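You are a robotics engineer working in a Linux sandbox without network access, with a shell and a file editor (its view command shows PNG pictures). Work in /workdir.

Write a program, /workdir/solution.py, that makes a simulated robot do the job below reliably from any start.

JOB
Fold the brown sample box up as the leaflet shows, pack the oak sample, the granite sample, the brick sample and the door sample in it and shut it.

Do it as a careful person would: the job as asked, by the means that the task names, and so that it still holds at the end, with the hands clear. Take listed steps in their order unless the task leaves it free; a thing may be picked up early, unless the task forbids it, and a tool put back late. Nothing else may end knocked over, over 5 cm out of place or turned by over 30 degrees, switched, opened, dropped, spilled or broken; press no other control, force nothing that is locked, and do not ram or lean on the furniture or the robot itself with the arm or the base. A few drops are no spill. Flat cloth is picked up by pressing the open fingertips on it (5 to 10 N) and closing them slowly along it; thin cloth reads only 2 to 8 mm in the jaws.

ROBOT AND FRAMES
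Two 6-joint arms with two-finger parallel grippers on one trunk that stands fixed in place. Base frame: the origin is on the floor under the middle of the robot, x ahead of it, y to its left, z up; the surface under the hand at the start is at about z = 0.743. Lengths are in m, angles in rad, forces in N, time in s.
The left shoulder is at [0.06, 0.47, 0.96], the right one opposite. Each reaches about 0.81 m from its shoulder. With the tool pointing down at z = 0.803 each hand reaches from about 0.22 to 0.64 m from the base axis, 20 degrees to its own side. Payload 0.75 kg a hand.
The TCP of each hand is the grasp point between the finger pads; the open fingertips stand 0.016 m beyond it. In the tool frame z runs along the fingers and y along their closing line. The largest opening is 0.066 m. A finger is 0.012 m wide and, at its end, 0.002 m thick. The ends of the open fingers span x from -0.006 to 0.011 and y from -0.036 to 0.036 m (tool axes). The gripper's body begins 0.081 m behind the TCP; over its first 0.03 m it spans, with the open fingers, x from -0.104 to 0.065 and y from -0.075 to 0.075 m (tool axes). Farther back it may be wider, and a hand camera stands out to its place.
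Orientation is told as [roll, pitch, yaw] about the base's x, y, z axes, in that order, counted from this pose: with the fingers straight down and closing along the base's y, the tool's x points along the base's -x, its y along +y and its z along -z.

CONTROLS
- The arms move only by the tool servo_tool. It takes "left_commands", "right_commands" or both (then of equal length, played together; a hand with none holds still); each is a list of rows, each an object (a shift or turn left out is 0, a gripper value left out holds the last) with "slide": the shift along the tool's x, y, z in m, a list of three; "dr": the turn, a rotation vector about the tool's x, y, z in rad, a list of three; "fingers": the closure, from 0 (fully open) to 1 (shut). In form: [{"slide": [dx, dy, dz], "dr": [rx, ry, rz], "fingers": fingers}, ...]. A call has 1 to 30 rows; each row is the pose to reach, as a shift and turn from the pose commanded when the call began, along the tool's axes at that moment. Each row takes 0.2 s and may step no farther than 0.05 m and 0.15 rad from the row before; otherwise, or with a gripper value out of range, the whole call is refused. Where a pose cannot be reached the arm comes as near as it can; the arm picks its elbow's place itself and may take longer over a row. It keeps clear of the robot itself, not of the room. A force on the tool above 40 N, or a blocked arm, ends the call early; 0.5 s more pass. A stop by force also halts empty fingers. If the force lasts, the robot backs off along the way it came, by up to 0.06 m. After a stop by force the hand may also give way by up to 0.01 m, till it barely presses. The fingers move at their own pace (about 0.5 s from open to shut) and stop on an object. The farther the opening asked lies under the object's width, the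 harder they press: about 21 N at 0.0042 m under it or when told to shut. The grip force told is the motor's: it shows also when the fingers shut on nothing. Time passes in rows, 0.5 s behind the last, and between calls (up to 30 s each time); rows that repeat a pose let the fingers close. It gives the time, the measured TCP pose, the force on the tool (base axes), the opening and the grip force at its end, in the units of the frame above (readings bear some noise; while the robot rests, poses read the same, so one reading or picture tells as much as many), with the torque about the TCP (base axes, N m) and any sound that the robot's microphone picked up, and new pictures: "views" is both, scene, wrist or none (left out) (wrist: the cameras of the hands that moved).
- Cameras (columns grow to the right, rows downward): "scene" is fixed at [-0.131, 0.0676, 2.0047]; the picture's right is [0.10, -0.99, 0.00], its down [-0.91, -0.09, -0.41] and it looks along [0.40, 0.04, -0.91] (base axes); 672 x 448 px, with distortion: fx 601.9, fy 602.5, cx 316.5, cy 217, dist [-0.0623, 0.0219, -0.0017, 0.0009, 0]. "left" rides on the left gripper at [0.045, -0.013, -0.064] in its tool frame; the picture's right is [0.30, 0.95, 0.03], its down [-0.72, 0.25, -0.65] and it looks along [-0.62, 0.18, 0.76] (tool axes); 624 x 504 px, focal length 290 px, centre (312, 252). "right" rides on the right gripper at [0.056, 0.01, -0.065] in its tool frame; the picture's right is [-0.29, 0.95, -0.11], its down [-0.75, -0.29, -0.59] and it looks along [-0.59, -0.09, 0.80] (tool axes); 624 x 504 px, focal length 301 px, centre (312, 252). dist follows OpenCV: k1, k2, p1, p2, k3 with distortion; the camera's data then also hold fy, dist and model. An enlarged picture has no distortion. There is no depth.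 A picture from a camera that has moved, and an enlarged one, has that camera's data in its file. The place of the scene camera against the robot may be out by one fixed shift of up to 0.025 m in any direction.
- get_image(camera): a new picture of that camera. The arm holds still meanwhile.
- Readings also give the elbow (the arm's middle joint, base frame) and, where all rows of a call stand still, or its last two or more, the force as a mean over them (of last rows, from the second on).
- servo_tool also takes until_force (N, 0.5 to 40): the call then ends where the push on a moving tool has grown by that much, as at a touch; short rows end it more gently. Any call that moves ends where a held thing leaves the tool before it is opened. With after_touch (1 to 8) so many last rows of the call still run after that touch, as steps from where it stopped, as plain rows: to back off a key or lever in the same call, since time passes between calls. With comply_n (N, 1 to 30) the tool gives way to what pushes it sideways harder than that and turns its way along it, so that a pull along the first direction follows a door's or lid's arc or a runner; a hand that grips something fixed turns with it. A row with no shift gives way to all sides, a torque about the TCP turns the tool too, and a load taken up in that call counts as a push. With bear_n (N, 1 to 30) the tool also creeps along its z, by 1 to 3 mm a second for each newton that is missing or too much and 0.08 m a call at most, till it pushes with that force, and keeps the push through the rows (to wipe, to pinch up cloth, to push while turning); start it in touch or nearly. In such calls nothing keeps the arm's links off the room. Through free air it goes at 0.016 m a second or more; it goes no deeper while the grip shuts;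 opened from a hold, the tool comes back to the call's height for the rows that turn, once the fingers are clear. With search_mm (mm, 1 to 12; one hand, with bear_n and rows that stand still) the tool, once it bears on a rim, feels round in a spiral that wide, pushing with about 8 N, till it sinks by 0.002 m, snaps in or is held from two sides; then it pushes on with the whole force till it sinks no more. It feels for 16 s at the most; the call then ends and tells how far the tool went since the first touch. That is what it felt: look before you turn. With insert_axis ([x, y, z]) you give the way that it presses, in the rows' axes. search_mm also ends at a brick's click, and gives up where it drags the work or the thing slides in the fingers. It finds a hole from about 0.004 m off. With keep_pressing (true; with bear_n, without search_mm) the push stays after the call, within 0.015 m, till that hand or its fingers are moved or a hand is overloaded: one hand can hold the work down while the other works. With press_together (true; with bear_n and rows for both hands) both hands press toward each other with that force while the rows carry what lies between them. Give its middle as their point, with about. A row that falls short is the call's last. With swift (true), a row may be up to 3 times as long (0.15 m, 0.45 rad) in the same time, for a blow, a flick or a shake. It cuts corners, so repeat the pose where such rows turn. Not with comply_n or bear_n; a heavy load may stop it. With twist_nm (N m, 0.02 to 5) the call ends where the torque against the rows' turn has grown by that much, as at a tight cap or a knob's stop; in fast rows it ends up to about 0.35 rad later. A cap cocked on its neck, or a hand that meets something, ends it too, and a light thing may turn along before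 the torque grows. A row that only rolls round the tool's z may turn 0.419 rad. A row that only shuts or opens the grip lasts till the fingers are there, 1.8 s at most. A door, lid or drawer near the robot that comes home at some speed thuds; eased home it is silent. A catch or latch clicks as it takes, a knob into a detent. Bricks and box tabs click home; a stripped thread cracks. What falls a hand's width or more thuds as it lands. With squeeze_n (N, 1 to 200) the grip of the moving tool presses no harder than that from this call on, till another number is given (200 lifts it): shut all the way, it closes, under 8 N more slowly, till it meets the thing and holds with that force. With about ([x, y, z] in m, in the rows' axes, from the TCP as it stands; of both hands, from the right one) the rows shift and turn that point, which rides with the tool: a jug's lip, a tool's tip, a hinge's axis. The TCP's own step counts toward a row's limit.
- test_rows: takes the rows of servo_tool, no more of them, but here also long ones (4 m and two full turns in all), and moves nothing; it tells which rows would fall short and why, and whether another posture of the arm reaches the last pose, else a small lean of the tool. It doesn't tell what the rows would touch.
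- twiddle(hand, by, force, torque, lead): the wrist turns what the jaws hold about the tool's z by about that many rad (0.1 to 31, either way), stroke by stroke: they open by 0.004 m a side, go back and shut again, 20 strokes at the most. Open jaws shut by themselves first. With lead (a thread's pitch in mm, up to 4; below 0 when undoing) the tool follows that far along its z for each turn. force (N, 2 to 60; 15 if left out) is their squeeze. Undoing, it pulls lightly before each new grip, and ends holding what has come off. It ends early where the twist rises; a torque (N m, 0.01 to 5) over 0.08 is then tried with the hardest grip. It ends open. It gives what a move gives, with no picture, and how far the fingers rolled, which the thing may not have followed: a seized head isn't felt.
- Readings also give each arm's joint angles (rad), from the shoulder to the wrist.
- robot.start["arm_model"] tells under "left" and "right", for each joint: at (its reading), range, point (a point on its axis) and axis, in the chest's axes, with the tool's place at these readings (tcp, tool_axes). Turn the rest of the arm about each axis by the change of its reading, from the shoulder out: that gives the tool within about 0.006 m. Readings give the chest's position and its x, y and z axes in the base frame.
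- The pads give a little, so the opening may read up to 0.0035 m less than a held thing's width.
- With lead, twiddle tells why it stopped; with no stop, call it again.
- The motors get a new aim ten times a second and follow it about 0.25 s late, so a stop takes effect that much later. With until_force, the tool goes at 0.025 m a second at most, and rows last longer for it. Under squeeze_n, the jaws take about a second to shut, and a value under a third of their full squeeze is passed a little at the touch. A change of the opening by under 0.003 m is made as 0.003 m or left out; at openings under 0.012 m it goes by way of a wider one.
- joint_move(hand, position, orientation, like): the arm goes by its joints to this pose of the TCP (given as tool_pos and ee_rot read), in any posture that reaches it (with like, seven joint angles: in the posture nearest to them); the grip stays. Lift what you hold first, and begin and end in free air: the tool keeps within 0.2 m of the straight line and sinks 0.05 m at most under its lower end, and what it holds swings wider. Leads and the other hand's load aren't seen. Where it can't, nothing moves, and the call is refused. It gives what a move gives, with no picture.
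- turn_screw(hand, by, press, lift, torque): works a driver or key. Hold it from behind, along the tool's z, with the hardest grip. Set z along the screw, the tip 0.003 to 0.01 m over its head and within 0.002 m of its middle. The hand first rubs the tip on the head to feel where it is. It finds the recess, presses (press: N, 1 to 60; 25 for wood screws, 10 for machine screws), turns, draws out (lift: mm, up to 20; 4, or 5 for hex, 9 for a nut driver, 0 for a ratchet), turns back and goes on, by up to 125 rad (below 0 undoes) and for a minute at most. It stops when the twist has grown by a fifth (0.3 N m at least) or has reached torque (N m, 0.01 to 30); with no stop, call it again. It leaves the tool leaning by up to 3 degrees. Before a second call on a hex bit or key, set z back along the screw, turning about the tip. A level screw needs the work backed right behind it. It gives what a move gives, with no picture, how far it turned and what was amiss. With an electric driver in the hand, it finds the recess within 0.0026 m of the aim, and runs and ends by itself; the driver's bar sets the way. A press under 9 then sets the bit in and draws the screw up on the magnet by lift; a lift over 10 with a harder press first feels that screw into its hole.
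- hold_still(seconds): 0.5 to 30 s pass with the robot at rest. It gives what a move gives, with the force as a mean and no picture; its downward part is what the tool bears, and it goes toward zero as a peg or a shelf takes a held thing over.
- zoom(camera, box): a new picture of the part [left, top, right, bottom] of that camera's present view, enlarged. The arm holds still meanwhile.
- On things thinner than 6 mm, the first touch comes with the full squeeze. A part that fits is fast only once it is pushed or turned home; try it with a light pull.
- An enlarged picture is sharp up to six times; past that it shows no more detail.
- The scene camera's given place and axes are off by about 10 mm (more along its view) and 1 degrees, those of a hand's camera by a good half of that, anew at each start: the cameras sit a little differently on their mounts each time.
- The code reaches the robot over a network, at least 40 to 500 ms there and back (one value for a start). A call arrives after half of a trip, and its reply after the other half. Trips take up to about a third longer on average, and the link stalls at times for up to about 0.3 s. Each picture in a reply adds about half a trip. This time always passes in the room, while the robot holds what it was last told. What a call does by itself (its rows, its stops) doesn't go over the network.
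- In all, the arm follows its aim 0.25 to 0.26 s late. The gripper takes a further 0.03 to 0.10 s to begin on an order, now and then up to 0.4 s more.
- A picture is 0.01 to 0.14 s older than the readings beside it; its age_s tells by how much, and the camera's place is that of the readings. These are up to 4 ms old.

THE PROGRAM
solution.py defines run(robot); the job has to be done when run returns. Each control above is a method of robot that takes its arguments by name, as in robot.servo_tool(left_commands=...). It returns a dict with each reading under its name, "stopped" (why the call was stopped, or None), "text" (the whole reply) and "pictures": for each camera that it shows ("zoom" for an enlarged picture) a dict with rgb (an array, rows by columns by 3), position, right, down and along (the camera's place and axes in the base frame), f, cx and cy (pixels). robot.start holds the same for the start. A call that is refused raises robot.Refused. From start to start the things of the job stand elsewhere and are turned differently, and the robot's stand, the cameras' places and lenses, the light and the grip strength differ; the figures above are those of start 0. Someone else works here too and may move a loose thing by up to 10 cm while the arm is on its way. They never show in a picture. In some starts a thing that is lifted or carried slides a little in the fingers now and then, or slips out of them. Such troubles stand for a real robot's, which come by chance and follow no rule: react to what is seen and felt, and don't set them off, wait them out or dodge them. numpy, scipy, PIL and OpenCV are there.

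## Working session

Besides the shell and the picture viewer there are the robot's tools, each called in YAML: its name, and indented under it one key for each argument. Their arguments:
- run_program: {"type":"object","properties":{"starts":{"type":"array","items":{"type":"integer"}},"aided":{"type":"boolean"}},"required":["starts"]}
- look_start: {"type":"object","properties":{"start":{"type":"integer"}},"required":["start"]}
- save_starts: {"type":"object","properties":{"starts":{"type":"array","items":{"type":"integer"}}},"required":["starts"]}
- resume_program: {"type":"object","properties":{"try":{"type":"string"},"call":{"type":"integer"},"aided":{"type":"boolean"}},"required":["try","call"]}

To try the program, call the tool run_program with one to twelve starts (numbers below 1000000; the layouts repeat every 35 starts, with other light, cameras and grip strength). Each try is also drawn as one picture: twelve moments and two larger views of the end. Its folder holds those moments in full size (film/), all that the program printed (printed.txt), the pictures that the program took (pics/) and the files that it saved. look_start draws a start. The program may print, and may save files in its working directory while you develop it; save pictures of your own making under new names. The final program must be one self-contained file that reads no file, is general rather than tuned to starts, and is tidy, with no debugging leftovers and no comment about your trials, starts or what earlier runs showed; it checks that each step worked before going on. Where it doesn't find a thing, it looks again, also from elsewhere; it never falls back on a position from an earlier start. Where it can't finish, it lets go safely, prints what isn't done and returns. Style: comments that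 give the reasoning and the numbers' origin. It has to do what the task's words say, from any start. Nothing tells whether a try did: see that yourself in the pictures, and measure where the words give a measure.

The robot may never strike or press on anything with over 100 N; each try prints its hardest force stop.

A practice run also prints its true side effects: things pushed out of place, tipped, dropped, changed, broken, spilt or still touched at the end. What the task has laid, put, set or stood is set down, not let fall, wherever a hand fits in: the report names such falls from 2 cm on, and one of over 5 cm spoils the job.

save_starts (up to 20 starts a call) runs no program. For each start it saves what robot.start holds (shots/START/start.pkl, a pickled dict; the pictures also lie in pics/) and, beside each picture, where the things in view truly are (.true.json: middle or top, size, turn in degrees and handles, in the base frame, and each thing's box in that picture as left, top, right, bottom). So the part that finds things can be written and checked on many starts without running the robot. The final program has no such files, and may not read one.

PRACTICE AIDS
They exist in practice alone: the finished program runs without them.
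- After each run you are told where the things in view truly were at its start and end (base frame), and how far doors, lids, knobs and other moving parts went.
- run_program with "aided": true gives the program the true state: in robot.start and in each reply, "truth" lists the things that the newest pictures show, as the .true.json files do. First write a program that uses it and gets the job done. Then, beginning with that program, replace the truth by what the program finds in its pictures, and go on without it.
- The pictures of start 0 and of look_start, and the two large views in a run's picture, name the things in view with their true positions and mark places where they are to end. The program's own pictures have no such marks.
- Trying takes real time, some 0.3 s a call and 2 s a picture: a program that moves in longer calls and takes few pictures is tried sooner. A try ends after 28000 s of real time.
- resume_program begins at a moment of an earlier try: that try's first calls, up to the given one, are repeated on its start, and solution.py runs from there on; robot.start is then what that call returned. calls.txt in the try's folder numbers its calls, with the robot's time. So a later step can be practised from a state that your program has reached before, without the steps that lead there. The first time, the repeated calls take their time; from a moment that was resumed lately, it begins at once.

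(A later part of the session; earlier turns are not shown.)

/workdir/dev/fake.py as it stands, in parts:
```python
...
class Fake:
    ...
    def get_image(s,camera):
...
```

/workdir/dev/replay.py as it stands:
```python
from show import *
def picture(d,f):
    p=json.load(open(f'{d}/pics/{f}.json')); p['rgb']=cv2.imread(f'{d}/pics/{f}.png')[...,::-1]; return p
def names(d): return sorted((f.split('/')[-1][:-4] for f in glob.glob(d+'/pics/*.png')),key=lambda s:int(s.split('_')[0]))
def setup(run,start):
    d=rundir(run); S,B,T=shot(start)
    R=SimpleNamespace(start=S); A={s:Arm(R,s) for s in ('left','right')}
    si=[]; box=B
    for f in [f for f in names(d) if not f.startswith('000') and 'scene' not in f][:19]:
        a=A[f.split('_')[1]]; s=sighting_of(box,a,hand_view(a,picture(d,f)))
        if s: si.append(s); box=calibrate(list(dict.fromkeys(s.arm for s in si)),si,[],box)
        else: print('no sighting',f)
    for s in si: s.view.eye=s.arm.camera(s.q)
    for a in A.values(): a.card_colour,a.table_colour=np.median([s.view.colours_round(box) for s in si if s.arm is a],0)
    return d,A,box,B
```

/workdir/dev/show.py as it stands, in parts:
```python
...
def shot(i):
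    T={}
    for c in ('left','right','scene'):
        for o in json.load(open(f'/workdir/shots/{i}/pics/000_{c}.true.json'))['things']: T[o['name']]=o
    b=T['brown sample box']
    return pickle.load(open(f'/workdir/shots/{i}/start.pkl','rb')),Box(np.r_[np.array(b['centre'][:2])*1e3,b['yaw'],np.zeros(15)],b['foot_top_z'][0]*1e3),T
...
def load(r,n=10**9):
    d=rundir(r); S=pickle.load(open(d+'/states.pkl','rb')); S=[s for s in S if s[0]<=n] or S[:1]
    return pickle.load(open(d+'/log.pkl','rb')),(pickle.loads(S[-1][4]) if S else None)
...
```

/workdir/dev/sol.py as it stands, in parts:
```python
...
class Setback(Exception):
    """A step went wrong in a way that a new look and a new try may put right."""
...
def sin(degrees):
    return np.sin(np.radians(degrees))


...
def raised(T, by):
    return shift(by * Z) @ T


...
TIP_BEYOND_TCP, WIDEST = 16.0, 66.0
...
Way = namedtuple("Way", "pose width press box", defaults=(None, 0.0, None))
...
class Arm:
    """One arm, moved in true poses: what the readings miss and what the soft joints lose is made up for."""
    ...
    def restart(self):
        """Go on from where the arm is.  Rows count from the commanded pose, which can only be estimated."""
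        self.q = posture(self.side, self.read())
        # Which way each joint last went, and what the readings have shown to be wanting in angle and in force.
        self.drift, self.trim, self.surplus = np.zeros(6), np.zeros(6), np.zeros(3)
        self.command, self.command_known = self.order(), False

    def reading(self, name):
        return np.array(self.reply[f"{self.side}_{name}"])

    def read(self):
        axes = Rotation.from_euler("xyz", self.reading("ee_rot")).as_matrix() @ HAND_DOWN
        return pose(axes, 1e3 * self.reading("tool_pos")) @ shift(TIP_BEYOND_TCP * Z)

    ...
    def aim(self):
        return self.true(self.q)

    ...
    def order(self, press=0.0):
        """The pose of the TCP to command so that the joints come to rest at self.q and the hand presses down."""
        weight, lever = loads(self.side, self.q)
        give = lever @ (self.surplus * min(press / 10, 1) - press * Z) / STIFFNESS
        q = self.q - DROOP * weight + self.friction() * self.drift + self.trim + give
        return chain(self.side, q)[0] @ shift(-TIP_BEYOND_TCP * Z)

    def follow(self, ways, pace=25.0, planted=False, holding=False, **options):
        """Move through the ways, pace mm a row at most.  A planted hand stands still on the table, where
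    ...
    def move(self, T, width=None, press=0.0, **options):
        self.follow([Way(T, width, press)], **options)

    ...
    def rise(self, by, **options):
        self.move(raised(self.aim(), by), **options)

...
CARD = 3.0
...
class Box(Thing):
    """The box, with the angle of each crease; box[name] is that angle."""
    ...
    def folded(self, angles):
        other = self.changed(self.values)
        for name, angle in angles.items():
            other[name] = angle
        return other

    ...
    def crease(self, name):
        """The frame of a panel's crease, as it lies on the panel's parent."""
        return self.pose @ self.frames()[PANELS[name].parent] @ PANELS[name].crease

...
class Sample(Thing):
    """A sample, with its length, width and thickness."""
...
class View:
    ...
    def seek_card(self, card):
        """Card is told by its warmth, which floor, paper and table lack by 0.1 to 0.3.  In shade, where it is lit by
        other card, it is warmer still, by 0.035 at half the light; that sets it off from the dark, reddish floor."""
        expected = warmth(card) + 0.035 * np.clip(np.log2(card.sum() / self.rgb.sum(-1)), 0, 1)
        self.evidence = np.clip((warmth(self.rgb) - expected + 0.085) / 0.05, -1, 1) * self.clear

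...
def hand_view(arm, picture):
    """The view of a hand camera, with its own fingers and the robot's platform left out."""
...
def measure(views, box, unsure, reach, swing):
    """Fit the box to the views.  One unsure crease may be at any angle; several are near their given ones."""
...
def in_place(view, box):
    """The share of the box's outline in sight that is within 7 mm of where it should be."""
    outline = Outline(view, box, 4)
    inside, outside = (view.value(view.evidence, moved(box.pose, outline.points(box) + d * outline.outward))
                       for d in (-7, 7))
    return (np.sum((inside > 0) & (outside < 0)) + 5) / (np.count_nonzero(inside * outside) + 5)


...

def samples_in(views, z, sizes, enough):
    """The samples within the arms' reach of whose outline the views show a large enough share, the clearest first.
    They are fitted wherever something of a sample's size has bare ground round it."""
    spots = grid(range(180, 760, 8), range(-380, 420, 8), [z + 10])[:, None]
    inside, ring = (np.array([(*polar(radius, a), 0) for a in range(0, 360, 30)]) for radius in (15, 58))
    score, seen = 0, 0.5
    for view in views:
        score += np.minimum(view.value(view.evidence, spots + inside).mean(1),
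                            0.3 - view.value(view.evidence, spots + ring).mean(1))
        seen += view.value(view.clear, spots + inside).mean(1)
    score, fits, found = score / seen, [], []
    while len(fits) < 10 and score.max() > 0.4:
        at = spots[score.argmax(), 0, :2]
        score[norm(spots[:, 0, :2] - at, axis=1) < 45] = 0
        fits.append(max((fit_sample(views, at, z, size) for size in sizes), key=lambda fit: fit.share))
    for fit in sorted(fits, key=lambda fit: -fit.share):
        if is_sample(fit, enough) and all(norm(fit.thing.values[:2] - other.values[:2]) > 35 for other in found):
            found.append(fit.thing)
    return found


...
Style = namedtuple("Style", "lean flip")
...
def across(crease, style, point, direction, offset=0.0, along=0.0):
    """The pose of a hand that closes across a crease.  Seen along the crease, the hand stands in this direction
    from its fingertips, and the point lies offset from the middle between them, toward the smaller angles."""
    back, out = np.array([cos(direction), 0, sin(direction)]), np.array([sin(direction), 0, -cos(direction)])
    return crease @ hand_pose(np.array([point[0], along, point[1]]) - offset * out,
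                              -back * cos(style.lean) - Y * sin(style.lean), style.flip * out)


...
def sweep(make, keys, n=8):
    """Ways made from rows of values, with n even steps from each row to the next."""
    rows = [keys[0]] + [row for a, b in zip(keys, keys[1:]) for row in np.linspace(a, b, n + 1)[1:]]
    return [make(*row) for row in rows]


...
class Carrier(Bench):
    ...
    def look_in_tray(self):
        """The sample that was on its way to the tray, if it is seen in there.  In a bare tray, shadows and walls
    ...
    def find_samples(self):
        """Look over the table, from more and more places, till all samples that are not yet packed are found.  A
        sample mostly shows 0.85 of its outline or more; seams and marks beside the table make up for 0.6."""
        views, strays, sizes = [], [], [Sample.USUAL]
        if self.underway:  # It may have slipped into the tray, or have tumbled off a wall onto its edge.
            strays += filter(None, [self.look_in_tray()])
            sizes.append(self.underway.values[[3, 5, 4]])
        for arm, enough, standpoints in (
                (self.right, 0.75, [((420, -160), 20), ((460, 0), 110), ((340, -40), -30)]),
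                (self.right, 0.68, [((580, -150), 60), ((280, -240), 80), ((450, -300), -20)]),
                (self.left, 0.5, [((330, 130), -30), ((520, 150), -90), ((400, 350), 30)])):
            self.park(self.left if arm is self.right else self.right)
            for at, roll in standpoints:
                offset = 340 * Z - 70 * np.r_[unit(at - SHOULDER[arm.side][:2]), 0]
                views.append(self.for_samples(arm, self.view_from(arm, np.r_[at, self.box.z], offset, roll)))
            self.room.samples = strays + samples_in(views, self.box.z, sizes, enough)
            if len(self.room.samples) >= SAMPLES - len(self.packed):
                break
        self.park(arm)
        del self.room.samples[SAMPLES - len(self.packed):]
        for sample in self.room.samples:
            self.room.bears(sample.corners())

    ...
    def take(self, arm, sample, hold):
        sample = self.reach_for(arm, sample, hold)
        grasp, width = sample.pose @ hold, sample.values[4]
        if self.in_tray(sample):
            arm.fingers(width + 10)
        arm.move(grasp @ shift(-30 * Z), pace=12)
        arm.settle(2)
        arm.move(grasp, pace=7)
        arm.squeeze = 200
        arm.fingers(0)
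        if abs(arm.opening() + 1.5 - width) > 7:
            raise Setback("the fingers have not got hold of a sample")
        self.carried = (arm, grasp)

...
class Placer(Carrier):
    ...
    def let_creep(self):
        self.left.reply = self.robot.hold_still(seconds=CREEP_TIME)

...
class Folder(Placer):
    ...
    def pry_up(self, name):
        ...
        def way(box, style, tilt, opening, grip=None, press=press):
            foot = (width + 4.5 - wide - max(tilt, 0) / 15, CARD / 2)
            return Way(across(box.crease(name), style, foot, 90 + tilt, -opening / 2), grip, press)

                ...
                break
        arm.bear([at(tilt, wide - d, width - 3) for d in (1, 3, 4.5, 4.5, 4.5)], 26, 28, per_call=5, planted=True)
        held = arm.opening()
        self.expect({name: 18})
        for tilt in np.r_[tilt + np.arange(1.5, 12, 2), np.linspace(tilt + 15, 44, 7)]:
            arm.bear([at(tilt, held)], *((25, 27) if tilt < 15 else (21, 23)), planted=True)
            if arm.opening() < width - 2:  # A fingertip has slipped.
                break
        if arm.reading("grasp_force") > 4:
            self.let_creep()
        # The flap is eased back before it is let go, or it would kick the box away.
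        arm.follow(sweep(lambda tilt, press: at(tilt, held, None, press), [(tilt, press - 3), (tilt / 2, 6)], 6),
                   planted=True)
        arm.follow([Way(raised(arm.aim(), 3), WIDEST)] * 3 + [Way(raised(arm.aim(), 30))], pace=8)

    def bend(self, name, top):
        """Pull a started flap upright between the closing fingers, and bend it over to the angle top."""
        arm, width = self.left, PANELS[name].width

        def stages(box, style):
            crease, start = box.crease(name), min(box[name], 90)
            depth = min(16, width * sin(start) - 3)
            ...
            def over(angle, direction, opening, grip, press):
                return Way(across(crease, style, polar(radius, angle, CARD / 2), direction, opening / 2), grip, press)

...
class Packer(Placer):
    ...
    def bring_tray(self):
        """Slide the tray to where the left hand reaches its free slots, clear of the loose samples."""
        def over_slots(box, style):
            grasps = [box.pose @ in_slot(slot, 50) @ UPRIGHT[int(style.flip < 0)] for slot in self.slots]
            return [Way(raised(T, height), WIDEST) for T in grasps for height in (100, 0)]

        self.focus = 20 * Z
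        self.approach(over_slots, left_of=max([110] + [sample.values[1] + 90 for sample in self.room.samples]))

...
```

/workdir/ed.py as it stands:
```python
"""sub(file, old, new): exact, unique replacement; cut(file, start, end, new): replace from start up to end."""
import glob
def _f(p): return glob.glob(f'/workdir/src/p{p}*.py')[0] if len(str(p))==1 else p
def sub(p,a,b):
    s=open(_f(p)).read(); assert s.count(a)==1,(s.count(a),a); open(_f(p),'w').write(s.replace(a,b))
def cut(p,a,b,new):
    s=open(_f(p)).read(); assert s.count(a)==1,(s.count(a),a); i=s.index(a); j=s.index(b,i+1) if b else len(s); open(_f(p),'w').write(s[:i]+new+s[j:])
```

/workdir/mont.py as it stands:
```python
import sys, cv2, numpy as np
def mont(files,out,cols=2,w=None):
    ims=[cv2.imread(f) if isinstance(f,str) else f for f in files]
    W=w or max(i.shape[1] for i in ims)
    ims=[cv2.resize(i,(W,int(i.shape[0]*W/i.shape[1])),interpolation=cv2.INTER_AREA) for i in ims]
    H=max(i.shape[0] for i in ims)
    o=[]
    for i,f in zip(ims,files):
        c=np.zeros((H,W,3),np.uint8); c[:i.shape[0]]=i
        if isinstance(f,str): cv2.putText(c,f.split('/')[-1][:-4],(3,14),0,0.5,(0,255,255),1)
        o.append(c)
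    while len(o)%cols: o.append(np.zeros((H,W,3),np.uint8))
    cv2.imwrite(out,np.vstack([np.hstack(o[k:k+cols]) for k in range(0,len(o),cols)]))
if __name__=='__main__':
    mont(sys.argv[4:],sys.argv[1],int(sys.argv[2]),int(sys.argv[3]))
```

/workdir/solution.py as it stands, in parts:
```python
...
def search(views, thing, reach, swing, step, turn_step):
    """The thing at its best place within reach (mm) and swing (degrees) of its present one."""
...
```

View /workdir/tmp/o.png

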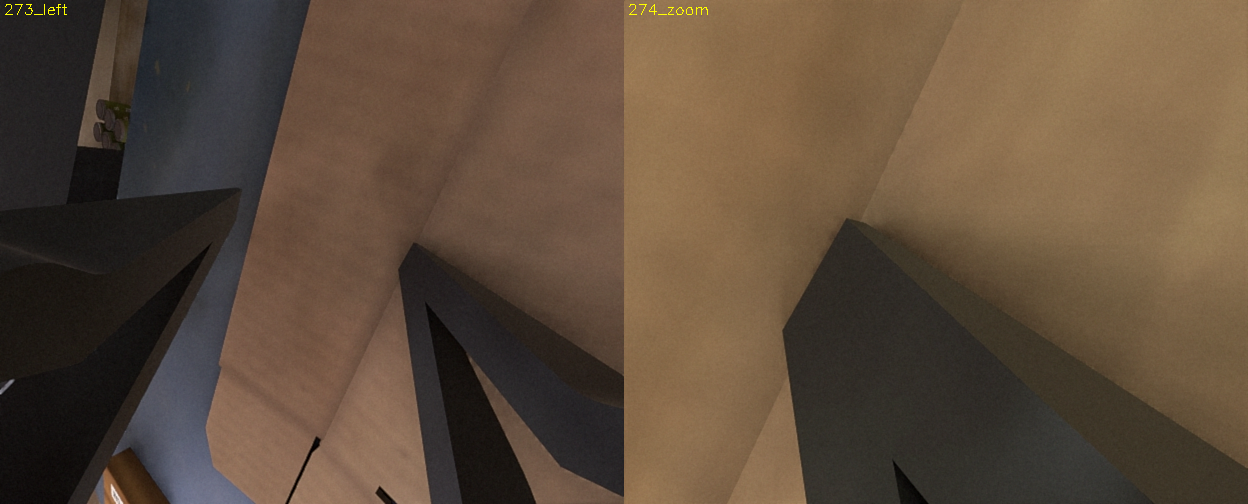

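```bash
cd /workdir && cat dev/pry.py; sed -n 1,60p src/p3_things.py; grep -n "def across" -A14 src/*.py; grep -n "def sweep" -A10 src/*.py; ls -d runs/*/log.pkl | wc -l
```

```text
import glob,re,sys,collections
K={'far side':'rs','near side':'ls','far wing':'rlw','near wing':'llw','tuck':'lf'}
P=collections.defaultdict(list); B=collections.defaultdict(list)
for f in sorted(glob.glob('runs/*/log.txt')):
    if int(f[5:8])<int(sys.argv[1]): continue
    ang=collections.defaultdict(lambda:(0,0)); act=None
    for l in open(f):
        m=re.search(r'(pry_up|bend) (\w+ side|\w+ wing|tuck)',l)
        if m and 'SETBACK' not in l: act=[m[1],K[m[2]],'']; ind=len(l.split('s ',1)[1])-len(l.split('s ',1)[1].lstrip())
        if act and 'SETBACK' in l: act[2]+='F' if 'force' in l else 'X' if 'hold' in l else '?'
        if ' look ' in l:
            old=dict(ang)
            for k,a,b in re.findall(r'(\w+)=(-?\d+)/?(-?\d+)?',l): ang[k]=(int(a),int(b or a))
            i=len(l.split('s ',1)[1])-len(l.split('s ',1)[1].lstrip())
            if act and i<=ind:
                k=act[1]; o=old.get(k,(0,0))
                if act[0]=='pry_up': P[k].append((o[1],ang[k][1],act[2]))
                elif o[0]<60: B[k].append((o[1],o[0],act[2]))
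                act=None
for k in K.values():
    print(k,'pry',' '.join('%d>%d%s'%x for x in sorted(P[k])))
    print(k,'bend',' '.join('%d(%d)%s'%x if x[2] else '%d'%x[0] for x in sorted(B[k])))
# ----------------------------------------------------------------------------------------------------------- things

CARD = 3.0
# A crease keeps this share of the angle to which it was bent, if it is held there: it creeps for some 10 s.
KEEPS, CREEP_TIME = 0.6, 10
Panel = namedtuple("Panel", "parent crease width pieces")


def die_cut():
    """The blank as measured in enlarged pictures.  Its frame lies under the middle of the bottom, with y toward
    the lid and x toward the side that is farther from the robot.  A crease's frame has x across the panel and z
    out of its inner face; a panel is made of convex pieces, each given by the corners of both its faces."""
    panels = {}

    def add(name, parent, at, outward, width, *pieces):
        solids = [np.array([(x, y, z) for x, y in piece for z in (0, CARD)], float) for piece in pieces]
        panels[name] = Panel(parent, lying([*at, heading(outward)], CARD / 2), width, solids)

    def mirrored(half, m=-1):
        return [(m * x, y) for x, y in half]

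    def whole(*half):
        return list(half) + mirrored(half)

    tab = [(36, -196), (38, -199), (69, -199), (71, -196)]
    # The box lies on its bottom or on its back wall and lid, so both hinge on the crease between them.
    add("bottom", None, (0, 81.5), -Y, 163, whole((96.5, -81.5), (96.5, 81.5)))
    add("front wall", "bottom", (0, -81.5), -Y, 55, whole((96.5, -81.5), (98.3, -87), (98.3, -136.5)))
    add("wall top", "front wall", (0, -136.5), -Y, 7, whole((94, -136.5), (94, -143.5)))
    add("inner wall", "wall top", (0, -143.5), -Y, 52.5, whole((94, -143.5), (91, -196)), tab, mirrored(tab))
    add("back wall", None, (0, 81.5), Y, 55.1, whole((96.5, 81.5), (97, 136.6)))
    add("lid", "back wall", (0, 136.6), Y, 152, whole((92, 136.6), (92, 288.5)))
    add("tuck", "lid", (0, 288.5), Y, 45.9, whole((87.5, 288.5), (76, 334.4)))
    for side, m in (("far", 1), ("near", -1)):
        add(f"{side} side", "bottom", (m * 96.5, 0), m * X, 55.5,
            mirrored([(96.5, -78.3), (152, -78.3), (152, 78.3), (96.5, 78.3)], m))
        add(f"{side} front ear", f"{side} side", (m * 125, -78.3), -Y, 59.9,
            mirrored([(100, -78.3), (100, -138.2), (140, -138.2), (150, -118.2), (150, -78.3)], m))
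        add(f"{side} back ear", f"{side} side", (m * 125, 78.3), Y, 58.5,
            mirrored([(100, 78.3), (100, 136.8), (140, 136.8), (150, 116.8), (150, 78.3)], m))
        add(f"{side} wing", "lid", (m * 91.5, 228), m * X, 47.9,
            mirrored([(91.5, 142), (102, 143.6), (111.4, 149.9), (120.4, 160), (130.1, 174.5), (139.4, 192.8),
                      (139.4, 262.8), (91.5, 281.2)], m))
    return panels


PANELS = die_cut()
CREASES = list(PANELS)
# The leaflet on its stand, measured in the scene pictures: half its width, and how far its top edge lies behind
# and above its foot.
LEAFLET_HALF, LEAFLET_BACK, LEAFLET_UP = 205.0, 150.0, 255.0


class Thing:
    """Something on the table.  Its values are x, y and yaw, then whatever else its shape depends on."""

    def __init__(self, values, z):
        self.values, self.z = np.array(values, float), z

    @property
src/p6_room.py:10:def across(crease, style, point, direction, offset=0.0, along=0.0):
src/p6_room.py-11-    """The pose of a hand that closes across a crease.  Seen along the crease, the hand stands in this direction
src/p6_room.py-12-    from its fingertips, and the point lies offset from the middle between them, toward the smaller angles."""
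src/p6_room.py-13-    back, out = np.array([cos(direction), 0, sin(direction)]), np.array([sin(direction), 0, -cos(direction)])
src/p6_room.py-14-    return crease @ hand_pose(np.array([point[0], along, point[1]]) - offset * out,
src/p6_room.py-15-                              -back * cos(style.lean) - Y * sin(style.lean), style.flip * out)
src/p6_room.py-16-
src/p6_room.py-17-
src/p6_room.py-18-def slant(poses):
src/p6_room.py-19-    return np.degrees(np.arccos(np.clip(-poses[..., 2, 2], -1, 1)))
src/p6_room.py-20-
src/p6_room.py-21-
src/p6_room.py-22-def sweep(make, keys, n=8):
src/p6_room.py-23-    """Ways made from rows of values, with n even steps from each row to the next."""
src/p6_room.py-24-    rows = [keys[0]] + [row for a, b in zip(keys, keys[1:]) for row in np.linspace(a, b, n + 1)[1:]]
src/p6_room.py:22:def sweep(make, keys, n=8):
src/p6_room.py-23-    """Ways made from rows of values, with n even steps from each row to the next."""
src/p6_room.py-24-    rows = [keys[0]] + [row for a, b in zip(keys, keys[1:]) for row in np.linspace(a, b, n + 1)[1:]]
src/p6_room.py-25-    return [make(*row) for row in rows]
src/p6_room.py-26-
src/p6_room.py-27-
src/p6_room.py-28-def forearm(arm, poses):
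src/p6_room.py-29-    """For each hand pose, where the elbow is and which way the forearm runs from it."""
src/p6_room.py-30-    elbow = SHOULDER[arm.side] + Rotation.from_euler("ZY", posture(arm.side, poses)[:, :2]).apply(UPPER_ARM)
src/p6_room.py-31-    return elbow[:, None], unit(poses[:, :3, 3] - HAND * poses[:, :3, 2] - elbow)[:, None]
src/p6_room.py-32-
157
```

```bash
cd /workdir && python3 dev/pry.py 70 | grep pry | cut -c1-900; cat > dev/d2.py <<'E'
from show import *
L,_=load('087_start32'); 
e=[e for e in L if 'left_opening' in e][120]; print({k:(v if k not in('truth','pictures','args') else '...') for k,v in e.items() if not k.startswith('right')})
E
./py dev/d2.py | cut -c1-1500; grep -n "pry_up" -A3 runs/087_start32/log.txt | head -20 | cut -c1-220
```

```text
rs pry 0>0? 0>2 0>4 0>4 0>5 0>5 0>5 0>5 0>5 0>5 0>5 0>6 0>6 0>6 0>6 0>6 0>6 0>6 0>6 0>6 0>7 0>7 0>7 0>7 0>7 0>7 0>7 0>7 0>7 0>7 0>7 0>7 0>7 0>7 0>7 0>8 0>8 0>8 0>8 0>8 0>8 0>8 0>8 0>8 0>8 0>8 0>8 0>8 0>8 0>8 0>8 0>9 0>10 0>12 0>13 0>13 0>13 0>14 0>14 0>14 0>14 0>15 0>15 0>15 0>15 0>16 0>16 0>18 0>20 0>20 0>20 0>22 0>22 2>14 4>15 4>20 5>10 5>16 5>17 5>17 5>20 5>22 5>22 6>14F 6>16 6>18 6>20 6>21 6>21 6>22 6>23 6>26 7>12 7>15 7>17 7>19 7>19 7>19F 7>20 7>20 7>20 7>21 7>22 7>22 7>22 7>24 7>24 8>8F 8>13 8>19 8>20 8>20 8>20 8>21 8>21 8>22 8>22 8>22 8>22 8>22 8>23 8>25 8>26 8>27 9>26 10>25 10>26 12>25 13>27 13>31 14>29 14>29 14>30 15>28 15>29 16>16
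ls pry 0>0 0>0 0>0F 0>0F 0>0F 0>0F 0>3 0>4 0>6 0>6 0>7 0>7 0>7 0>7 0>7 0>7 0>7 0>7 0>7 0>7 0>7 0>7 0>7 0>7 0>7 0>7 0>7 0>7 0>7 0>7 0>7 0>7F 0>8 0>8 0>12 0>12 0>12 0>12 0>12 0>12 0>12 0>12F 0>13 0>13 0>13 0>13 0>13 0>13 0>13 0>13 0>13 0>13 0>13 0>13 0>13 0>13 0>13 0>14 0>14 0>14 0>14 0>14 0>14 0>14 0>14F 0>15 0>15 0>16 0>16F 0>17 0>18 0>19 0>20 0>20 0>20 0>20 0>20 3>15 4>14 6>18 6>19F 7>7F 7>18 7>19 7>19 7>19 7>19 7>20 7>20 7>20 7>20 7>20F 7>21 7>21 7>21 7>22 7>22 7>22 7>22 7>23 7>24 7>25 7>26 7>26 8>19 8>23 12>16 12>22 12>24 12>26 12>28 12>28 12>30 13>20 13>21 13>23 13>23 13>23 13>23 13>23 13>24 13>26F 13>28 13>29 13>30 13>32 14>21 14>24 14>24 14>24 14>27 14>31 14>33 15>27 15>28 16>20
rlw pry 0>0 0>0 0>0 0>3 0>3 0>4 0>6 0>6 0>7 0>7 0>7 0>7 0>8 0>8 0>9 0>9 0>9 0>9 0>9 0>9 0>9 0>10 0>10 0>10 0>10 0>10 0>11 0>11 0>12 0>12 0>12 0>14 0>14 0>15 0>15 0>16 0>17 0>17 0>17 0>17 0>17 0>17 0>18 0>19 0>20 0>20 0>21 0>21 0>22 0>22 0>22 0>22 0>22 0>22 0>22 0>22 0>24 0>24 0>25 0>25 0>26 3>22 3>23 4>23 6>11 6>15 7>12 7>20 7>22 7>24 8>25 8>30 9>19 9>22 9>22F 9>23 9>24 9>26 9>32 10>17 10>22 10>23 10>24 10>34 11>18 11>22 11>32 12>24 12>27 12>27 12>32 14>23 14>30 15>30 17>37
llw pry 0>0 0>2 0>3 0>6 0>7 0>7 0>8 0>8 0>8 0>8 0>9 0>9 0>9 0>10 0>10 0>11 0>11 0>11 0>12 0>13 0>13 0>13 0>13 0>14 0>14 0>14 0>14 0>14 0>14 0>14 0>14 0>15 0>15 0>16 0>16 0>16 0>17 0>17 0>17 0>17 0>17 0>17 0>17 0>17 0>18 0>18 0>18 0>19 0>19 0>20 0>20 0>20 0>21 0>22 0>22 0>22 0>23 0>23 0>25 2>14 3>18 6>21 7>22 7>26 8>21 8>23 8>26 8>26 9>9F 9>22 9>24 9>24F 10>24 10>25 11>16 11>26 11>26 12>26 13>17 13>29 13>29 14>26 14>27 14>27 14>28 14>28 14>29 14>34
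lf pry 0>0 0>3 0>4 0>7 0>7 0>8 0>9 0>9 0>9 0>9F 0>10 0>10 0>12 0>14F 0>16 0>16 0>18 0>18 0>18 0>18 0>18 0>18 0>18 0>19 0>19 0>19 0>19 0>19 0>19 0>19 0>20 0>20 0>20 0>20 0>20 0>20 0>21 0>21 0>21 0>21 0>21 0>22 0>22 0>22 0>22 0>23 0>23 0>23 0>23 0>23 0>24 0>24 0>24 0>24 0>24 0>24 0>25 0>25 0>25 3>24 4>27 7>22 7>30 8>28 9>17 9>17F 9>26 9>31 10>20 10>27 14>17F
{'stopped': None, 'text': "t: 373.0\nleft_tool_pos: [0.3587, 0.1056, 0.9483]\nleft_ee_rot: [0.22, -0.082, -0.033]\nleft_ft_force: [3.8, -5.3, 0.5]\nleft_mean force: [3.66, -5.27, 0.34]\nleft_torque: [0.08, 0.12, 0.04]\nleft_opening: 0.066\nleft_grasp_force: 0.1\nleft_joint angles: [0.967, 0.515, 0.0, 1.222, -0.195, 1.538, 0.96]\nleft_elbow: [0.1731, 0.306, 1.192]\nright_tool_pos: [0.2792, -0.3303, 0.987]\nright_ee_rot: [-0.021, 0.004, -0.014]\nright_ft_force: [-0.9, -0.1, -0.7]\nright_mean force: [-0.66, -0.07, -1.03]\nright_torque: [0.06, -0.1, 0.04]\nright_opening: 0.066\nright_grasp_force: 0.1\nright_joint angles: [0.579, -0.284, 0.0, 2.119, -0.016, 1.323, 0.597]\nright_elbow: [0.0371, -0.4849, 1.265]\nleft joints allow a turn about the tool's z of: [4.014, -2.094]\nchest position: [0.0, -0.0001, 0.9599]\nchest axes: [[1.0, 0.0, 0.0], [0.0, 1.0, 0.0], [0.0, 0.0, 1.0]]\nstops so far: 1, the hardest at 40 N", 't': 373.0, 'left_tool_pos': [0.3587, 0.1056, 0.9483], 'left_ee_rot': [0.22, -0.082, -0.033], 'left_ft_force': [3.8, -5.3, 0.5], 'left_mean force': [3.66, -5.27, 0.34], 'left_torque': [0.08, 0.12, 0.04], 'left_opening': 0.066, 'left_grasp_force': 0.1, 'left_joint angles': [0.967, 0.515, 0.0, 1.222, -0.195, 1.538, 0.96], 'left_elbow': [0.1731, 0.306, 1.192], "left joints allow a turn about the tool's z of": [4.014, -2.094], 'chest position': [0.0, -0.0001, 0.9599], 'chest axes': [[1.0, 0.0, 0.0], [0.0, 1.0, 0.0],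 [0.0, 0.0, 1.0]], 'stops so far': '1, the hardest at 40 N'
       [  0.1,   1. ,   0.2, 101.9],
       [ -0. ,   0.2,  -1. , 929.9],
       [  0. ,   0. ,   0. ,   1. ]]), 'st': {'left': (array([[ -0.9,   0.1,  -0.4, 459.5],
       [  0.2,   1. ,  -0.2, 198.6],
       [  0.4,  -0.3,  -0.9, 931.2],
       [  0. ,   0. ,   0. ,   1. ]]), array([-1. ,  0.5, -0.3,  0.2,  1.5, -1. ]), array([-1., -1.,  1.,  1., -1., -1.]), {'slide': [0.08634473527075824, -0.10503080112125739, 0.03814719096681222], 'dr': [-0.4691625894679435, -0.5343835133867146, -0.1319406267850358], 'fingers': 0.0}, 16), 'right': (array([[  -1. ,    0. ,    0. ,  278.8],
       [   0. ,    1. ,   -0. , -330.7],
       [  -0. ,   -0. ,   -1. ,  991.8],
       [   0. ,    0. ,    0. ,    1. ]]), array([ 0.6, -0.3,  0.5, -0. ,  1.3,  0.6]), array([ 1., -1.,  1., -1., -1.,  1.]), None, 0)}}
14:86 256s   pry_up far side
15-86 256s    choose [368. 145.  -8.] 0 1 lee 21
16-120 310s   look 363 146 -8.3 (d4,-2,-0 t0) rs=7/7 n207 1.00 F28
17:120 310s   pry_up far side
18-120 310s    choose [363. 146.  -8.] 0 1 lee 24
19-147 355s    STOP stopped in row 1 (left hand): the force on the tool passed its limit at 40 N (the readings are from after the 
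20-147 355s    SETBACK in bear stopped in row 1 (left hand): the force on the tool passed its limit at 40 N (the readings are from 
--
28:176 441s   pry_up near side
29-176 441s    choose [425. 160.  -8.] 0 1 lee 24
30-176 441s    slide_to [425. 160.  -8.]
31-179 454s     in_place 0.66
--
35:216 529s   pry_up near side
36-216 529s    choose [429. 160.  -7.] 0 1 lee 28
37-239 567s    STOP stopped in row 5 (left hand): the held thing left the tool; the commanded pose is now the measured one
38-248 586s   look 434 159 -6.5 (d6,-2,-0 t0) ls=23/24 n496 0.98 F30
```

```bash
cd /workdir && cat > tmp/e.py <<'E'
from ed import *
sub('a','''        if arm.reading("grasp_force") > 4:
            self.let_creep()
        # The flap is eased back before it is let go, or it would kick the box away.
        arm.follow(sweep(lambda tilt, press: at(tilt, held, None, press), [(tilt, press - 3), (tilt / 2, 6)], 6),
                   planted=True)
        arm.follow([Way(raised(arm.aim(), 3), WIDEST)] * 3 + [Way(raised(arm.aim(), 30))], pace=8)
''','''        if arm.reading("grasp_force") > 4:
            self.let_creep()
            # The flap is eased back before it is let go, or it would kick the box away.
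            arm.follow(sweep(at, [(tilt, held, width - 3, press - 3), (tilt / 2, held, width - 3, 6)], 6), planted=True)
            arm.follow([Way(raised(arm.aim(), 3), WIDEST)] * 3, pace=8)
        else:
            # The crease of a flap that springs back can nip the inner fingertip.  So the hand rocks onto the outer
            # one, which holds the card down while the inner one lifts.
            half = width / 2
            arm.follow(sweep(at, [(tilt, width - 3, width - 3, 8), (10, half, half, 4), (-18, half, half, 12)]),
                       planted=True)
        arm.rise(30, pace=8)
''')
sub('a','''            foot = (width + 4.5 - wide - max(tilt, 0) / 15, CARD / 2)
''','''            foot = (width + 4.5 - wide - max(tilt, 0) / 15, CARD / 2 + opening * sin(max(-5 - tilt, 0)))
''')
sub('b','''        self.focus = 20 * Z
''','''        self.focus = (-25, 0, 20)  # The pictures show less on the near side of the focus than beyond it.
''')
sub(8,'''        views, strays, sizes = [], [], [Sample.USUAL]
        if self.underway:  # It may have slipped into the tray, or have tumbled off a wall onto its edge.
            strays += filter(None, [self.look_in_tray()])
            sizes.append(self.underway.values[[3, 5, 4]])
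''','''        views, strays = [], []
        if self.underway:  # It may have slipped into the tray.
            strays += filter(None, [self.look_in_tray()])
''')
sub(8,'samples_in(views, self.box.z, sizes, enough)','samples_in(views, self.box.z, enough)')
sub(5,'def samples_in(views, z, sizes, enough):','def samples_in(views, z, enough):')
sub(5,'''    They are fitted wherever something of a sample's size has bare ground round it."""
''','''    They are fitted, lying flat or on an edge, wherever something of a sample's size has bare ground round it."""
    sizes = np.array(Sample.USUAL)[[[0, 1, 2], [0, 2, 1]]]
''')
sub(8,'''        arm.move(grasp, pace=7)
        arm.squeeze = 200
''','''        arm.follow([Way(grasp)] * 2, pace=7)
        if (arm.at() - arm.aim())[2, 3] > 6:  # Fingers that shut from on top of a sample would tip it over.
            raise Setback("a finger has come down on a sample")
        arm.squeeze = 200
''')
E
cp -r src tmp/src_088; PYTHONPATH=. python3 tmp/e.py; cat > dev/d2.py <<'E'
from replay import *
d,A,box,B=setup('088_start152',152)
src=open('dev/sol.py').read()
src+='''

def run(robot):
    arm=Arm.__new__(Arm); arm.robot,arm.side,arm.reply=robot,'left',robot.start
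    arm.error=np.array(%r); arm.clicks,arm.squeeze=0,15; arm.restart()
    def show():
        r=arm.reply
        print(r['t'], r['left_tool_pos'], r['left_ft_force'], r['left_opening'], r['left_grasp_force'],[{k: o[k] for k in o if k in ('centre','tilt','now')} for o in r.get('truth') or [] if o['name'] in ('brown sample box', 'brown sample box left side')])
    T=arm.at(); width=55.5; wide=66; press=22; name='near side'
    box=Box(np.r_[403,356,23+%f,np.zeros(15)],731.)
    C=box.crease(name); M=inv(C)@T
    tilt=np.degrees(np.arctan2(-M[2,2],-M[0,2]))-90; lean=-np.degrees(np.arcsin(M[1,2])); style=Style(lean,np.sign(M[0,1]))
    def way(box, style, tilt, opening, grip=None, press=press):
        foot = (width + 4.5 - wide - max(tilt, 0) / 15, CARD / 2 + opening * sin(max(-5 - tilt, 0)))
        return Way(across(box.crease(name), style, foot, 90 + tilt, -opening / 2), grip, press)
    off=(T-way(box,style,tilt,60).pose)[:3,3]; box.values[:2]+=off[:2]; box.z+=off[2]
    print(tilt,style,off)
    at=partial(way,box,style); arm.command=arm.order(15)
    show(); half=width/2
    ways=sweep(at, [(tilt, width - 3, width - 3, 8), (10, half, half, 4), (-18, half, half, 12)])
    arm.follow(ways,planted=True); show(); robot.get_image(camera='left')
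    arm.rise(30,pace=8); show(); robot.get_image(camera='left')
'''%(A['left'].error.tolist(),box.values[2]-B.values[2])
open('solution.py','w').write(src)
E
./py dev/d2.py
```

```text
(no output)
```

resume_program:
  try: "088_start152"
  call: 230
  aided: true

```text
start 152: the program ran to its end; ended at 523 s after 4 calls; force stops 0; side effects: none; picture: runs/093_start152/film.png
truly, at the start (base frame, m): brown sample box middle [0.375, 0.388, 0.732], turned 13.0 degrees; oak sample middle [0.322, 0.025, 0.741], turned -145.0 degrees; brown sample box inside top [0.374, 0.389, 0.734], turned 13.0 degrees; granite sample middle [0.509, 0.095, 0.741], turned -120.0 degrees; brick sample middle [0.425, 0.074, 0.74], turned 78.0 degrees; door sample middle [0.504, 0.001, 0.739], turned 82.0 degrees; brown sample box back wall middle [0.349, 0.494, 0.732], turned to -0.0 degrees (shut 90.0, open 0.0); brown sample box right side middle [0.495, 0.417, 0.732], turned to 0.0 degrees (shut 90.0, open 0.0); brown sample box right back ear middle [0.47, 0.521, 0.732], turned to 0.0 degrees (shut 90.0, open 0.0); brown sample box left side middle [0.254, 0.359, 0.732], turned to 0.0 degrees (shut 90.0, open 0.0); brown sample box front wall middle [0.4, 0.281, 0.732], turned to -0.0 degrees (shut 90.0, open 0.0); leaflet middle [0.613, 0.527, 0.863], turned -79.0 degrees; brown sample box left back ear middle [0.229, 0.464, 0.732], turned to 0.0 degrees (shut 90.0, open 0.0); brown sample box lid middle [0.325, 0.595, 0.732], turned to 0.0 degrees (shut 90.0, open 0.0); brown sample box wall top middle [0.407, 0.251, 0.732], turned to -0.0 degrees (shut 90.0, open 0.0); brown sample box right front ear middle [0.52, 0.312, 0.732], turned to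 -0.0 degrees (shut 90.0, open 0.0)
truly, at the end (base frame, m): brown sample box middle [0.397, 0.359, 0.732], turned 25.0 degrees; oak sample middle [0.322, 0.025, 0.741], turned -145.0 degrees; brown sample box inside top [0.396, 0.361, 0.734], turned 25.0 degrees; granite sample middle [0.509, 0.095, 0.741], turned -120.0 degrees; brick sample middle [0.425, 0.074, 0.74], turned 78.0 degrees; door sample middle [0.504, 0.001, 0.739], turned 82.0 degrees; brown sample box left side middle [0.284, 0.308, 0.738], turned to 11.6 degrees (shut 90.0, open 0.0); brown sample box left back ear middle [0.24, 0.406, 0.738], turned to 0.3 degrees (shut 90.0, open 0.0); brown sample box left front ear middle [0.329, 0.21, 0.738], turned to 0.3 degrees (shut 90.0, open 0.0); brown sample box back wall middle [0.351, 0.459, 0.732], turned to -0.0 degrees (shut 90.0, open 0.0); brown sample box front wall middle [0.442, 0.26, 0.733], turned to 0.4 degrees (shut 90.0, open 0.0); brown sample box wall top middle [0.455, 0.232, 0.733], turned to -0.0 degrees (shut 90.0, open 0.0); brown sample box inner wall middle [0.468, 0.204, 0.733], turned to -0.0 degrees (shut 90.0, open 0.0); brown sample box right side middle [0.486, 0.4, 0.76], turned to 86.0 degrees (shut 90.0, open 0.0); brown sample box left lid wing middle [0.204, 0.509, 0.733], turned to 0.8 degrees (shut 90.0, open 0.0); brown sample box right back ear middle [0.446, 0.5, 0.759], turned to -9.6 degrees (shut 90.0, open 0.0)
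truly, parts that move: brown sample box back wall turns from 90 (shut) to 0 (open) degrees: -0 at the start, -0 to 1 on the way, -0 at the end; brown sample box right side turns from 90 (shut) to 0 (open) degrees: 0 at the start, 0 to 86.2 on the way, 86 at the end; brown sample box right back ear turns from 90 (shut) to 0 (open) degrees: 0 at the start, -9.6 to 0 on the way, -9.6 at the end; brown sample box left side turns from 90 (shut) to 0 (open) degrees: 0 at the start, 0 to 13.2 on the way, 11.6 at the end; brown sample box front wall turns from 90 (shut) to 0 (open) degrees: -0 at the start, -0 to 0.5 on the way, 0.4 at the end; brown sample box left back ear turns from 90 (shut) to 0 (open) degrees: 0 at the start, 0 to 0.3 on the way, 0.3 at the end; brown sample box lid turns from 90 (shut) to 0 (open) degrees: 0 at the start, 0 to 0 on the way, 0 at the end; brown sample box wall top turns from 90 (shut) to 0 (open) degrees: -0 at the start, -0 to -0 on the way, -0 at the end
42.74028010609169 Style(lean=np.float64(8.864353098982917), flip=np.float64(-1.0)) [-12.47952993   4.01624966  -1.48338274]
517.0 [0.3039, 0.3172, 0.7575] [-5.5, 0.8, 15.3] 0.0499 0.1 [{'centre': [0.403, 0.356, 0.732], 'tilt': 0}, {'centre': [0.289, 0.309, 0.739], 'now': 13.2}]
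521.1 [0.2911, 0.3006, 0.752] [-1.6, -0.2, 17.3] 0.0266 0.0 [{'centre': [0.397, 0.359, 0.738], 'tilt': 4}, {'centre': [0.284, 0.307, 0.732], 'now': 3.7}]
523.0 [0.2914, 0.3042, 0.7823] [0.1, -0.7, -3.5] 0.0271 0.0 [{'centre': [0.397, 0.359, 0.732], 'tilt': 0}, {'centre': [0.284, 0.308, 0.738], 'now': 11.6}]
```

```bash
cd /workdir && cp tmp/sol_088.py solution.py; cat > dev/d2.py <<'E'
import glob,re,sys,collections,pickle,numpy as np
K={'far side':'rs','near side':'ls','far wing':'rlw','near wing':'llw','tuck':'lf'}
P=collections.defaultdict(list)
for f in sorted(glob.glob('runs/*/log.txt')):
    if int(f[5:8])<70: continue
    try: L={e['n']:e for e in pickle.load(open(f[:-3]+'pkl','rb'))}
    except Exception: continue
    ang=collections.defaultdict(lambda:(0,0)); act=None
    for l in open(f):
        m=re.search(r'(pry_up) (\w+ side|\w+ wing|tuck)',l)
        if m and 'SETBACK' not in l: act=[m[1],K[m[2]],'',int(l.split()[0])]; ind=len(l.split('s ',1)[1])-len(l.split('s ',1)[1].lstrip())
        if act and 'SETBACK' in l: act[2]+='F'
        if ' look ' in l:
            old=dict(ang)
            for k,a,b in re.findall(r'(\w+)=(-?\d+)/?(-?\d+)?',l): ang[k]=(int(a),int(b or a))
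            i=len(l.split('s ',1)[1])-len(l.split('s ',1)[1].lstrip())
            if act and i<=ind:
                k=act[1]; o=old.get(k,(0,0)); es=[L[n] for n in range(act[3],int(l.split()[0])) if n in L and 'left_opening' in L[n]]
                held=[j for j,e in enumerate(es) if e['left_grasp_force']>4 and e['left_opening']>0.03]
                if not act[2] and held:
                    j=held[-1]; crept=any(es[j]['t']-es[j-1]['t']>9.9 for j in held[3:])
                    P[k].append((o[1],ang[k][1],crept,round(es[j]['left_opening']*1e3),len(held)))
                act=None
for k in K.values():
    for first in (1,0):
        R=[p for p in P[k] if (p[0]==0)==first]
        print(k,'first' if first else 'later',len(R),'slipped:',' '.join('%d(%d)'%(p[1],p[3]) for p in sorted(R,key=lambda p:p[1]) if not p[2]))
E
./py dev/d2.py; grep -n "def in_place" -A10 src/*.py
```

```text
rs first 72 slipped: 2(60) 4(60) 4(61) 5(61) 5(61) 5(60) 5(59) 5(61) 5(59) 5(62) 6(61) 6(62) 6(61) 6(60) 6(60) 6(62) 6(61) 6(62) 6(61) 7(61) 7(60) 7(60) 7(59) 7(59) 7(59) 7(61) 7(61) 7(61) 7(59) 7(62) 7(59) 7(60) 7(60) 7(60) 8(60) 8(60) 8(59) 8(59) 8(61) 8(61) 8(60) 8(60) 8(60) 8(58) 8(57) 8(58) 8(59) 8(59) 8(59) 8(56) 9(61) 10(60) 12(54) 13(56) 13(55) 13(54) 14(55) 14(55) 14(54) 14(53) 15(56) 15(55) 15(55) 15(55) 16(54) 16(54) 18(55) 20(53) 22(54)
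rs later 60 slipped: 10(58) 12(59) 13(60) 14(55) 15(54) 15(54) 16(53) 16(54) 16(55) 17(55) 17(60) 17(59) 18(56) 19(54) 19(55) 19(54) 20(54) 20(54) 20(55) 20(55) 20(54) 20(55) 20(54) 21(55) 21(55) 21(56) 21(55) 21(55) 22(55) 22(54) 22(55) 22(54) 22(56) 22(55) 22(53) 23(53) 25(55) 25(54) 26(55) 27(55) 28(56) 29(55) 29(55) 29(54) 30(52)
ls first 69 slipped: 0(61) 0(61) 3(60) 4(60) 6(58) 6(61) 7(58) 7(59) 7(60) 7(60) 7(58) 7(59) 7(60) 7(58) 7(60) 7(60) 7(60) 7(58) 7(58) 7(60) 7(58) 7(58) 7(59) 7(60) 7(58) 7(60) 7(59) 8(61) 8(59) 12(55) 12(55) 12(54) 12(56) 12(56) 12(55) 12(56) 13(55) 13(55) 13(56) 13(55) 13(55) 13(56) 13(56) 13(56) 13(55) 13(54) 13(56) 13(55) 13(56) 13(57) 13(55) 14(56) 14(56) 14(56) 14(56) 14(56) 14(56) 14(55) 15(56) 15(56) 16(56) 18(55)
ls later 55 slipped: 14(54) 15(55) 16(55) 18(54) 19(55) 19(54) 19(55) 20(54) 20(52) 20(56) 20(54) 20(54) 21(55) 21(54) 21(55) 21(55) 22(53) 22(55) 22(55) 22(54) 22(56) 23(54) 23(54) 23(54) 23(55) 23(54) 23(54) 23(47) 24(54) 24(55) 24(54) 24(54) 24(55) 26(54) 27(54) 27(54) 28(54) 28(54) 28(54) 29(55) 30(53) 30(53) 32(53)
rlw first 61 slipped: 0(58) 0(58) 0(54) 3(56) 3(57) 4(56) 6(55) 6(55) 7(47) 7(54) 7(48) 7(56) 8(55) 8(58) 9(58) 9(53) 9(55) 9(55) 9(58) 9(56) 9(55) 10(55) 10(55) 10(58) 10(47) 10(58) 11(56) 11(54) 12(48) 12(58) 12(48) 14(47) 14(47) 15(48) 15(49) 16(48) 17(48) 17(48) 17(47) 17(48) 17(48) 17(47) 18(46) 20(47) 21(46) 22(46) 22(48)
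rlw later 33 slipped: 11(55) 12(56) 15(53) 17(46) 18(55) 19(54) 20(46) 22(46) 22(46) 22(47) 22(46) 23(46) 23(46) 23(46) 24(44) 24(47) 24(47) 24(46) 27(47) 27(46) 30(48) 30(46)
llw first 59 slipped: 0(57) 2(55) 3(56) 6(54) 7(53) 7(54) 8(52) 8(53) 8(53) 8(53) 9(56) 9(55) 9(55) 10(48) 10(54) 11(55) 11(49) 11(49) 12(49) 13(48) 13(48) 13(48) 13(51) 14(48) 14(48) 14(48) 14(48) 14(48) 14(50) 14(48) 14(48) 15(46) 15(47) 16(49) 16(48) 16(45) 17(48) 17(46) 17(48) 17(48) 17(47) 17(47) 17(47) 17(47) 18(49) 18(48) 19(48) 19(48) 20(48) 22(46) 23(46)
llw later 27 slipped: 14(48) 16(53) 17(44) 18(47) 21(47) 22(46) 22(47) 23(44) 24(46) 24(46) 25(46) 26(46) 26(45) 26(47) 26(46) 27(46) 28(47) 28(48) 29(47) 29(43)
lf first 57 slipped: 0(55) 3(55) 4(54) 7(50) 7(54) 8(52) 9(54) 9(52) 9(55) 10(53) 10(54) 12(45) 16(43) 19(43) 20(44) 20(45) 20(44) 20(46) 21(44)
lf later 10 slipped: 17(51) 20(46) 22(38) 28(43)
src/p5_finding.py:84:def in_place(view, box):
src/p5_finding.py-85-    """The share of the box's outline in sight that is within 7 mm of where it should be."""
src/p5_finding.py-86-    outline = Outline(view, box, 4)
src/p5_finding.py-87-    inside, outside = (view.value(view.evidence, moved(box.pose, outline.points(box) + d * outline.outward))
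src/p5_finding.py-88-                       for d in (-7, 7))
src/p5_finding.py-89-    return (np.sum((inside > 0) & (outside < 0)) + 5) / (np.count_nonzero(inside * outside) + 5)
src/p5_finding.py-90-
src/p5_finding.py-91-
src/p5_finding.py-92-def lid_rise(views, box):
src/p5_finding.py-93-    """By how many degrees a nearly shut lid rises toward the front.  That hardly shows in the outline, so it is
src/p5_finding.py-94-    the angle at which the print on the lid agrees best between two views, a shift of up to 8 mm aside."""
```

```bash
cd /workdir && grep -n "def measure" -A26 src/p5_finding.py; cat > dev/d2.py <<'E'
from replay import *
d,A,box,B=setup('088_start152',152)
S=shot(152)[0]
src=open('dev/sol.py').read()
src+='''

def run(robot):
    arm=Arm.__new__(Arm); arm.robot,arm.side,arm.reply=robot,'left',robot.start
    arm.error=np.array(%r); arm.mount=np.array(%r); arm.card_colour=np.array(%r); arm.clicks,arm.squeeze=0,15; arm.restart()
    def show():
        r=arm.reply
        print(r['t'], r['left_tool_pos'], r['left_ft_force'], r['left_opening'], r['left_grasp_force'],[{k: o[k] for k in o if k in ('centre','tilt','now')} for o in r.get('truth') or [] if o['name'] in ('brown sample box', 'brown sample box left side')])
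    T=arm.at(); width=55.5; wide=66; press=22; name='near side'
    box=Box(np.r_[403,356,23+%f,np.zeros(15)],731.)
    C=box.crease(name); M=inv(C)@T
    tilt=np.degrees(np.arctan2(-M[2,2],-M[0,2]))-90; lean=-np.degrees(np.arcsin(M[1,2])); style=Style(lean,np.sign(M[0,1]))
    def way(box, style, tilt, opening, grip=None, press=press):
        foot = (width + 4.5 - wide - max(tilt, 0) / 15, CARD / 2 + opening * sin(max(-5 - tilt, 0)))
        return Way(across(box.crease(name), style, foot, 90 + tilt, -opening / 2), grip, press)
    true=box.folded({'far side':86,name:18,'far front ear':-9,'far back ear':-9}); true.values[:2]+=%r
    off=(T-way(box,style,tilt,60).pose)[:3,3]; box.values[:2]+=off[:2]; box.z+=off[2]
    at=partial(way,box,style); arm.command=arm.order(15)
    def check():
        view=hand_view(arm, robot.get_image(camera='left')["pictures"]['left']); view.seek_card(arm.card_colour)
        f=measure([view],true,[name],20,5); print('in_place',in_place(view,true),'share',f.share,f.points,f.thing.values[:3],f.thing[name]); show()
    show(); half=width/2
    arm.follow(sweep(lambda tilt, press: at(tilt, 60, None, press), [(tilt, press - 3), (tilt / 2, 6)], 6), planted=True)
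    arm.follow([Way(raised(arm.aim(), 3), WIDEST)] * 3 + [Way(raised(arm.aim(), 40))], pace=8); check()
    arm.follow(sweep(at, [(tilt/2, WIDEST, WIDEST, 0), (10, half, half, 4), (-18, half, half, 12)]),pace=8); show()
    arm.move(raised(at(tilt/2,60).pose,40),WIDEST,pace=8); check()
'''%(A['left'].error.tolist(),A['left'].mount.tolist(),A['left'].card_colour.tolist(),box.values[2]-B.values[2],(box.values-B.values)[:2].tolist())
open('solution.py','w').write(src)
E
./py dev/d2.py
```

```text
59:def measure(views, box, unsure, reach, swing):
60-    """Fit the box to the views.  One unsure crease may be at any angle; several are near their given ones."""
61-    def agreement(other, name):
62-        return (match(views, other, other.values[None, :3], 2.5)[0]
63-                + sum(contrast(view, other.part(name)) for view in views))
64-
65-    def fitted(other, reaches):
66-        # Any folded crease may have given a little, but a new angle is taken only if it shows to 1 degree.
67-        fit = refine(views, other, np.r_[5, 5, 2, 6 * (abs(other.values[3:]) > 3)], (1, 0.003), reaches)
68-        unclear = np.diag(inv(fit.information))[3:len(other.values)] > 1
69-        fit.thing.values[3:][unclear] = other.values[3:][unclear]
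70-        return fit
71-
72-    box = search(views, box, reach, swing, 7 + reach / 40, 2 + swing / 30)
73-    for near in (len(unsure) > 1, True):
74-        rough = fitted(search(views, box, 15, 4, 2.5, 0.8), (20, 10, 4))
75-        box = rough.thing
76-        for name in unsure:
77-            least = -12 if name.endswith("ear") else 0
78-            angles = np.maximum(box[name] + np.arange(-8, 8.1), least) if near else np.arange(least, 130, 3)
79-            box = max((box.folded({name: angle}) for angle in angles), key=lambda other: agreement(other, name))
80-    fine = fitted(box, (4, 3))
81-    return fine if fine.share > rough.share - 0.1 else rough  # Contrast can draw a panel to another one's edge.
82-
83-
84-def in_place(view, box):
85-    """The share of the box's outline in sight that is within 7 mm of where it should be."""
```

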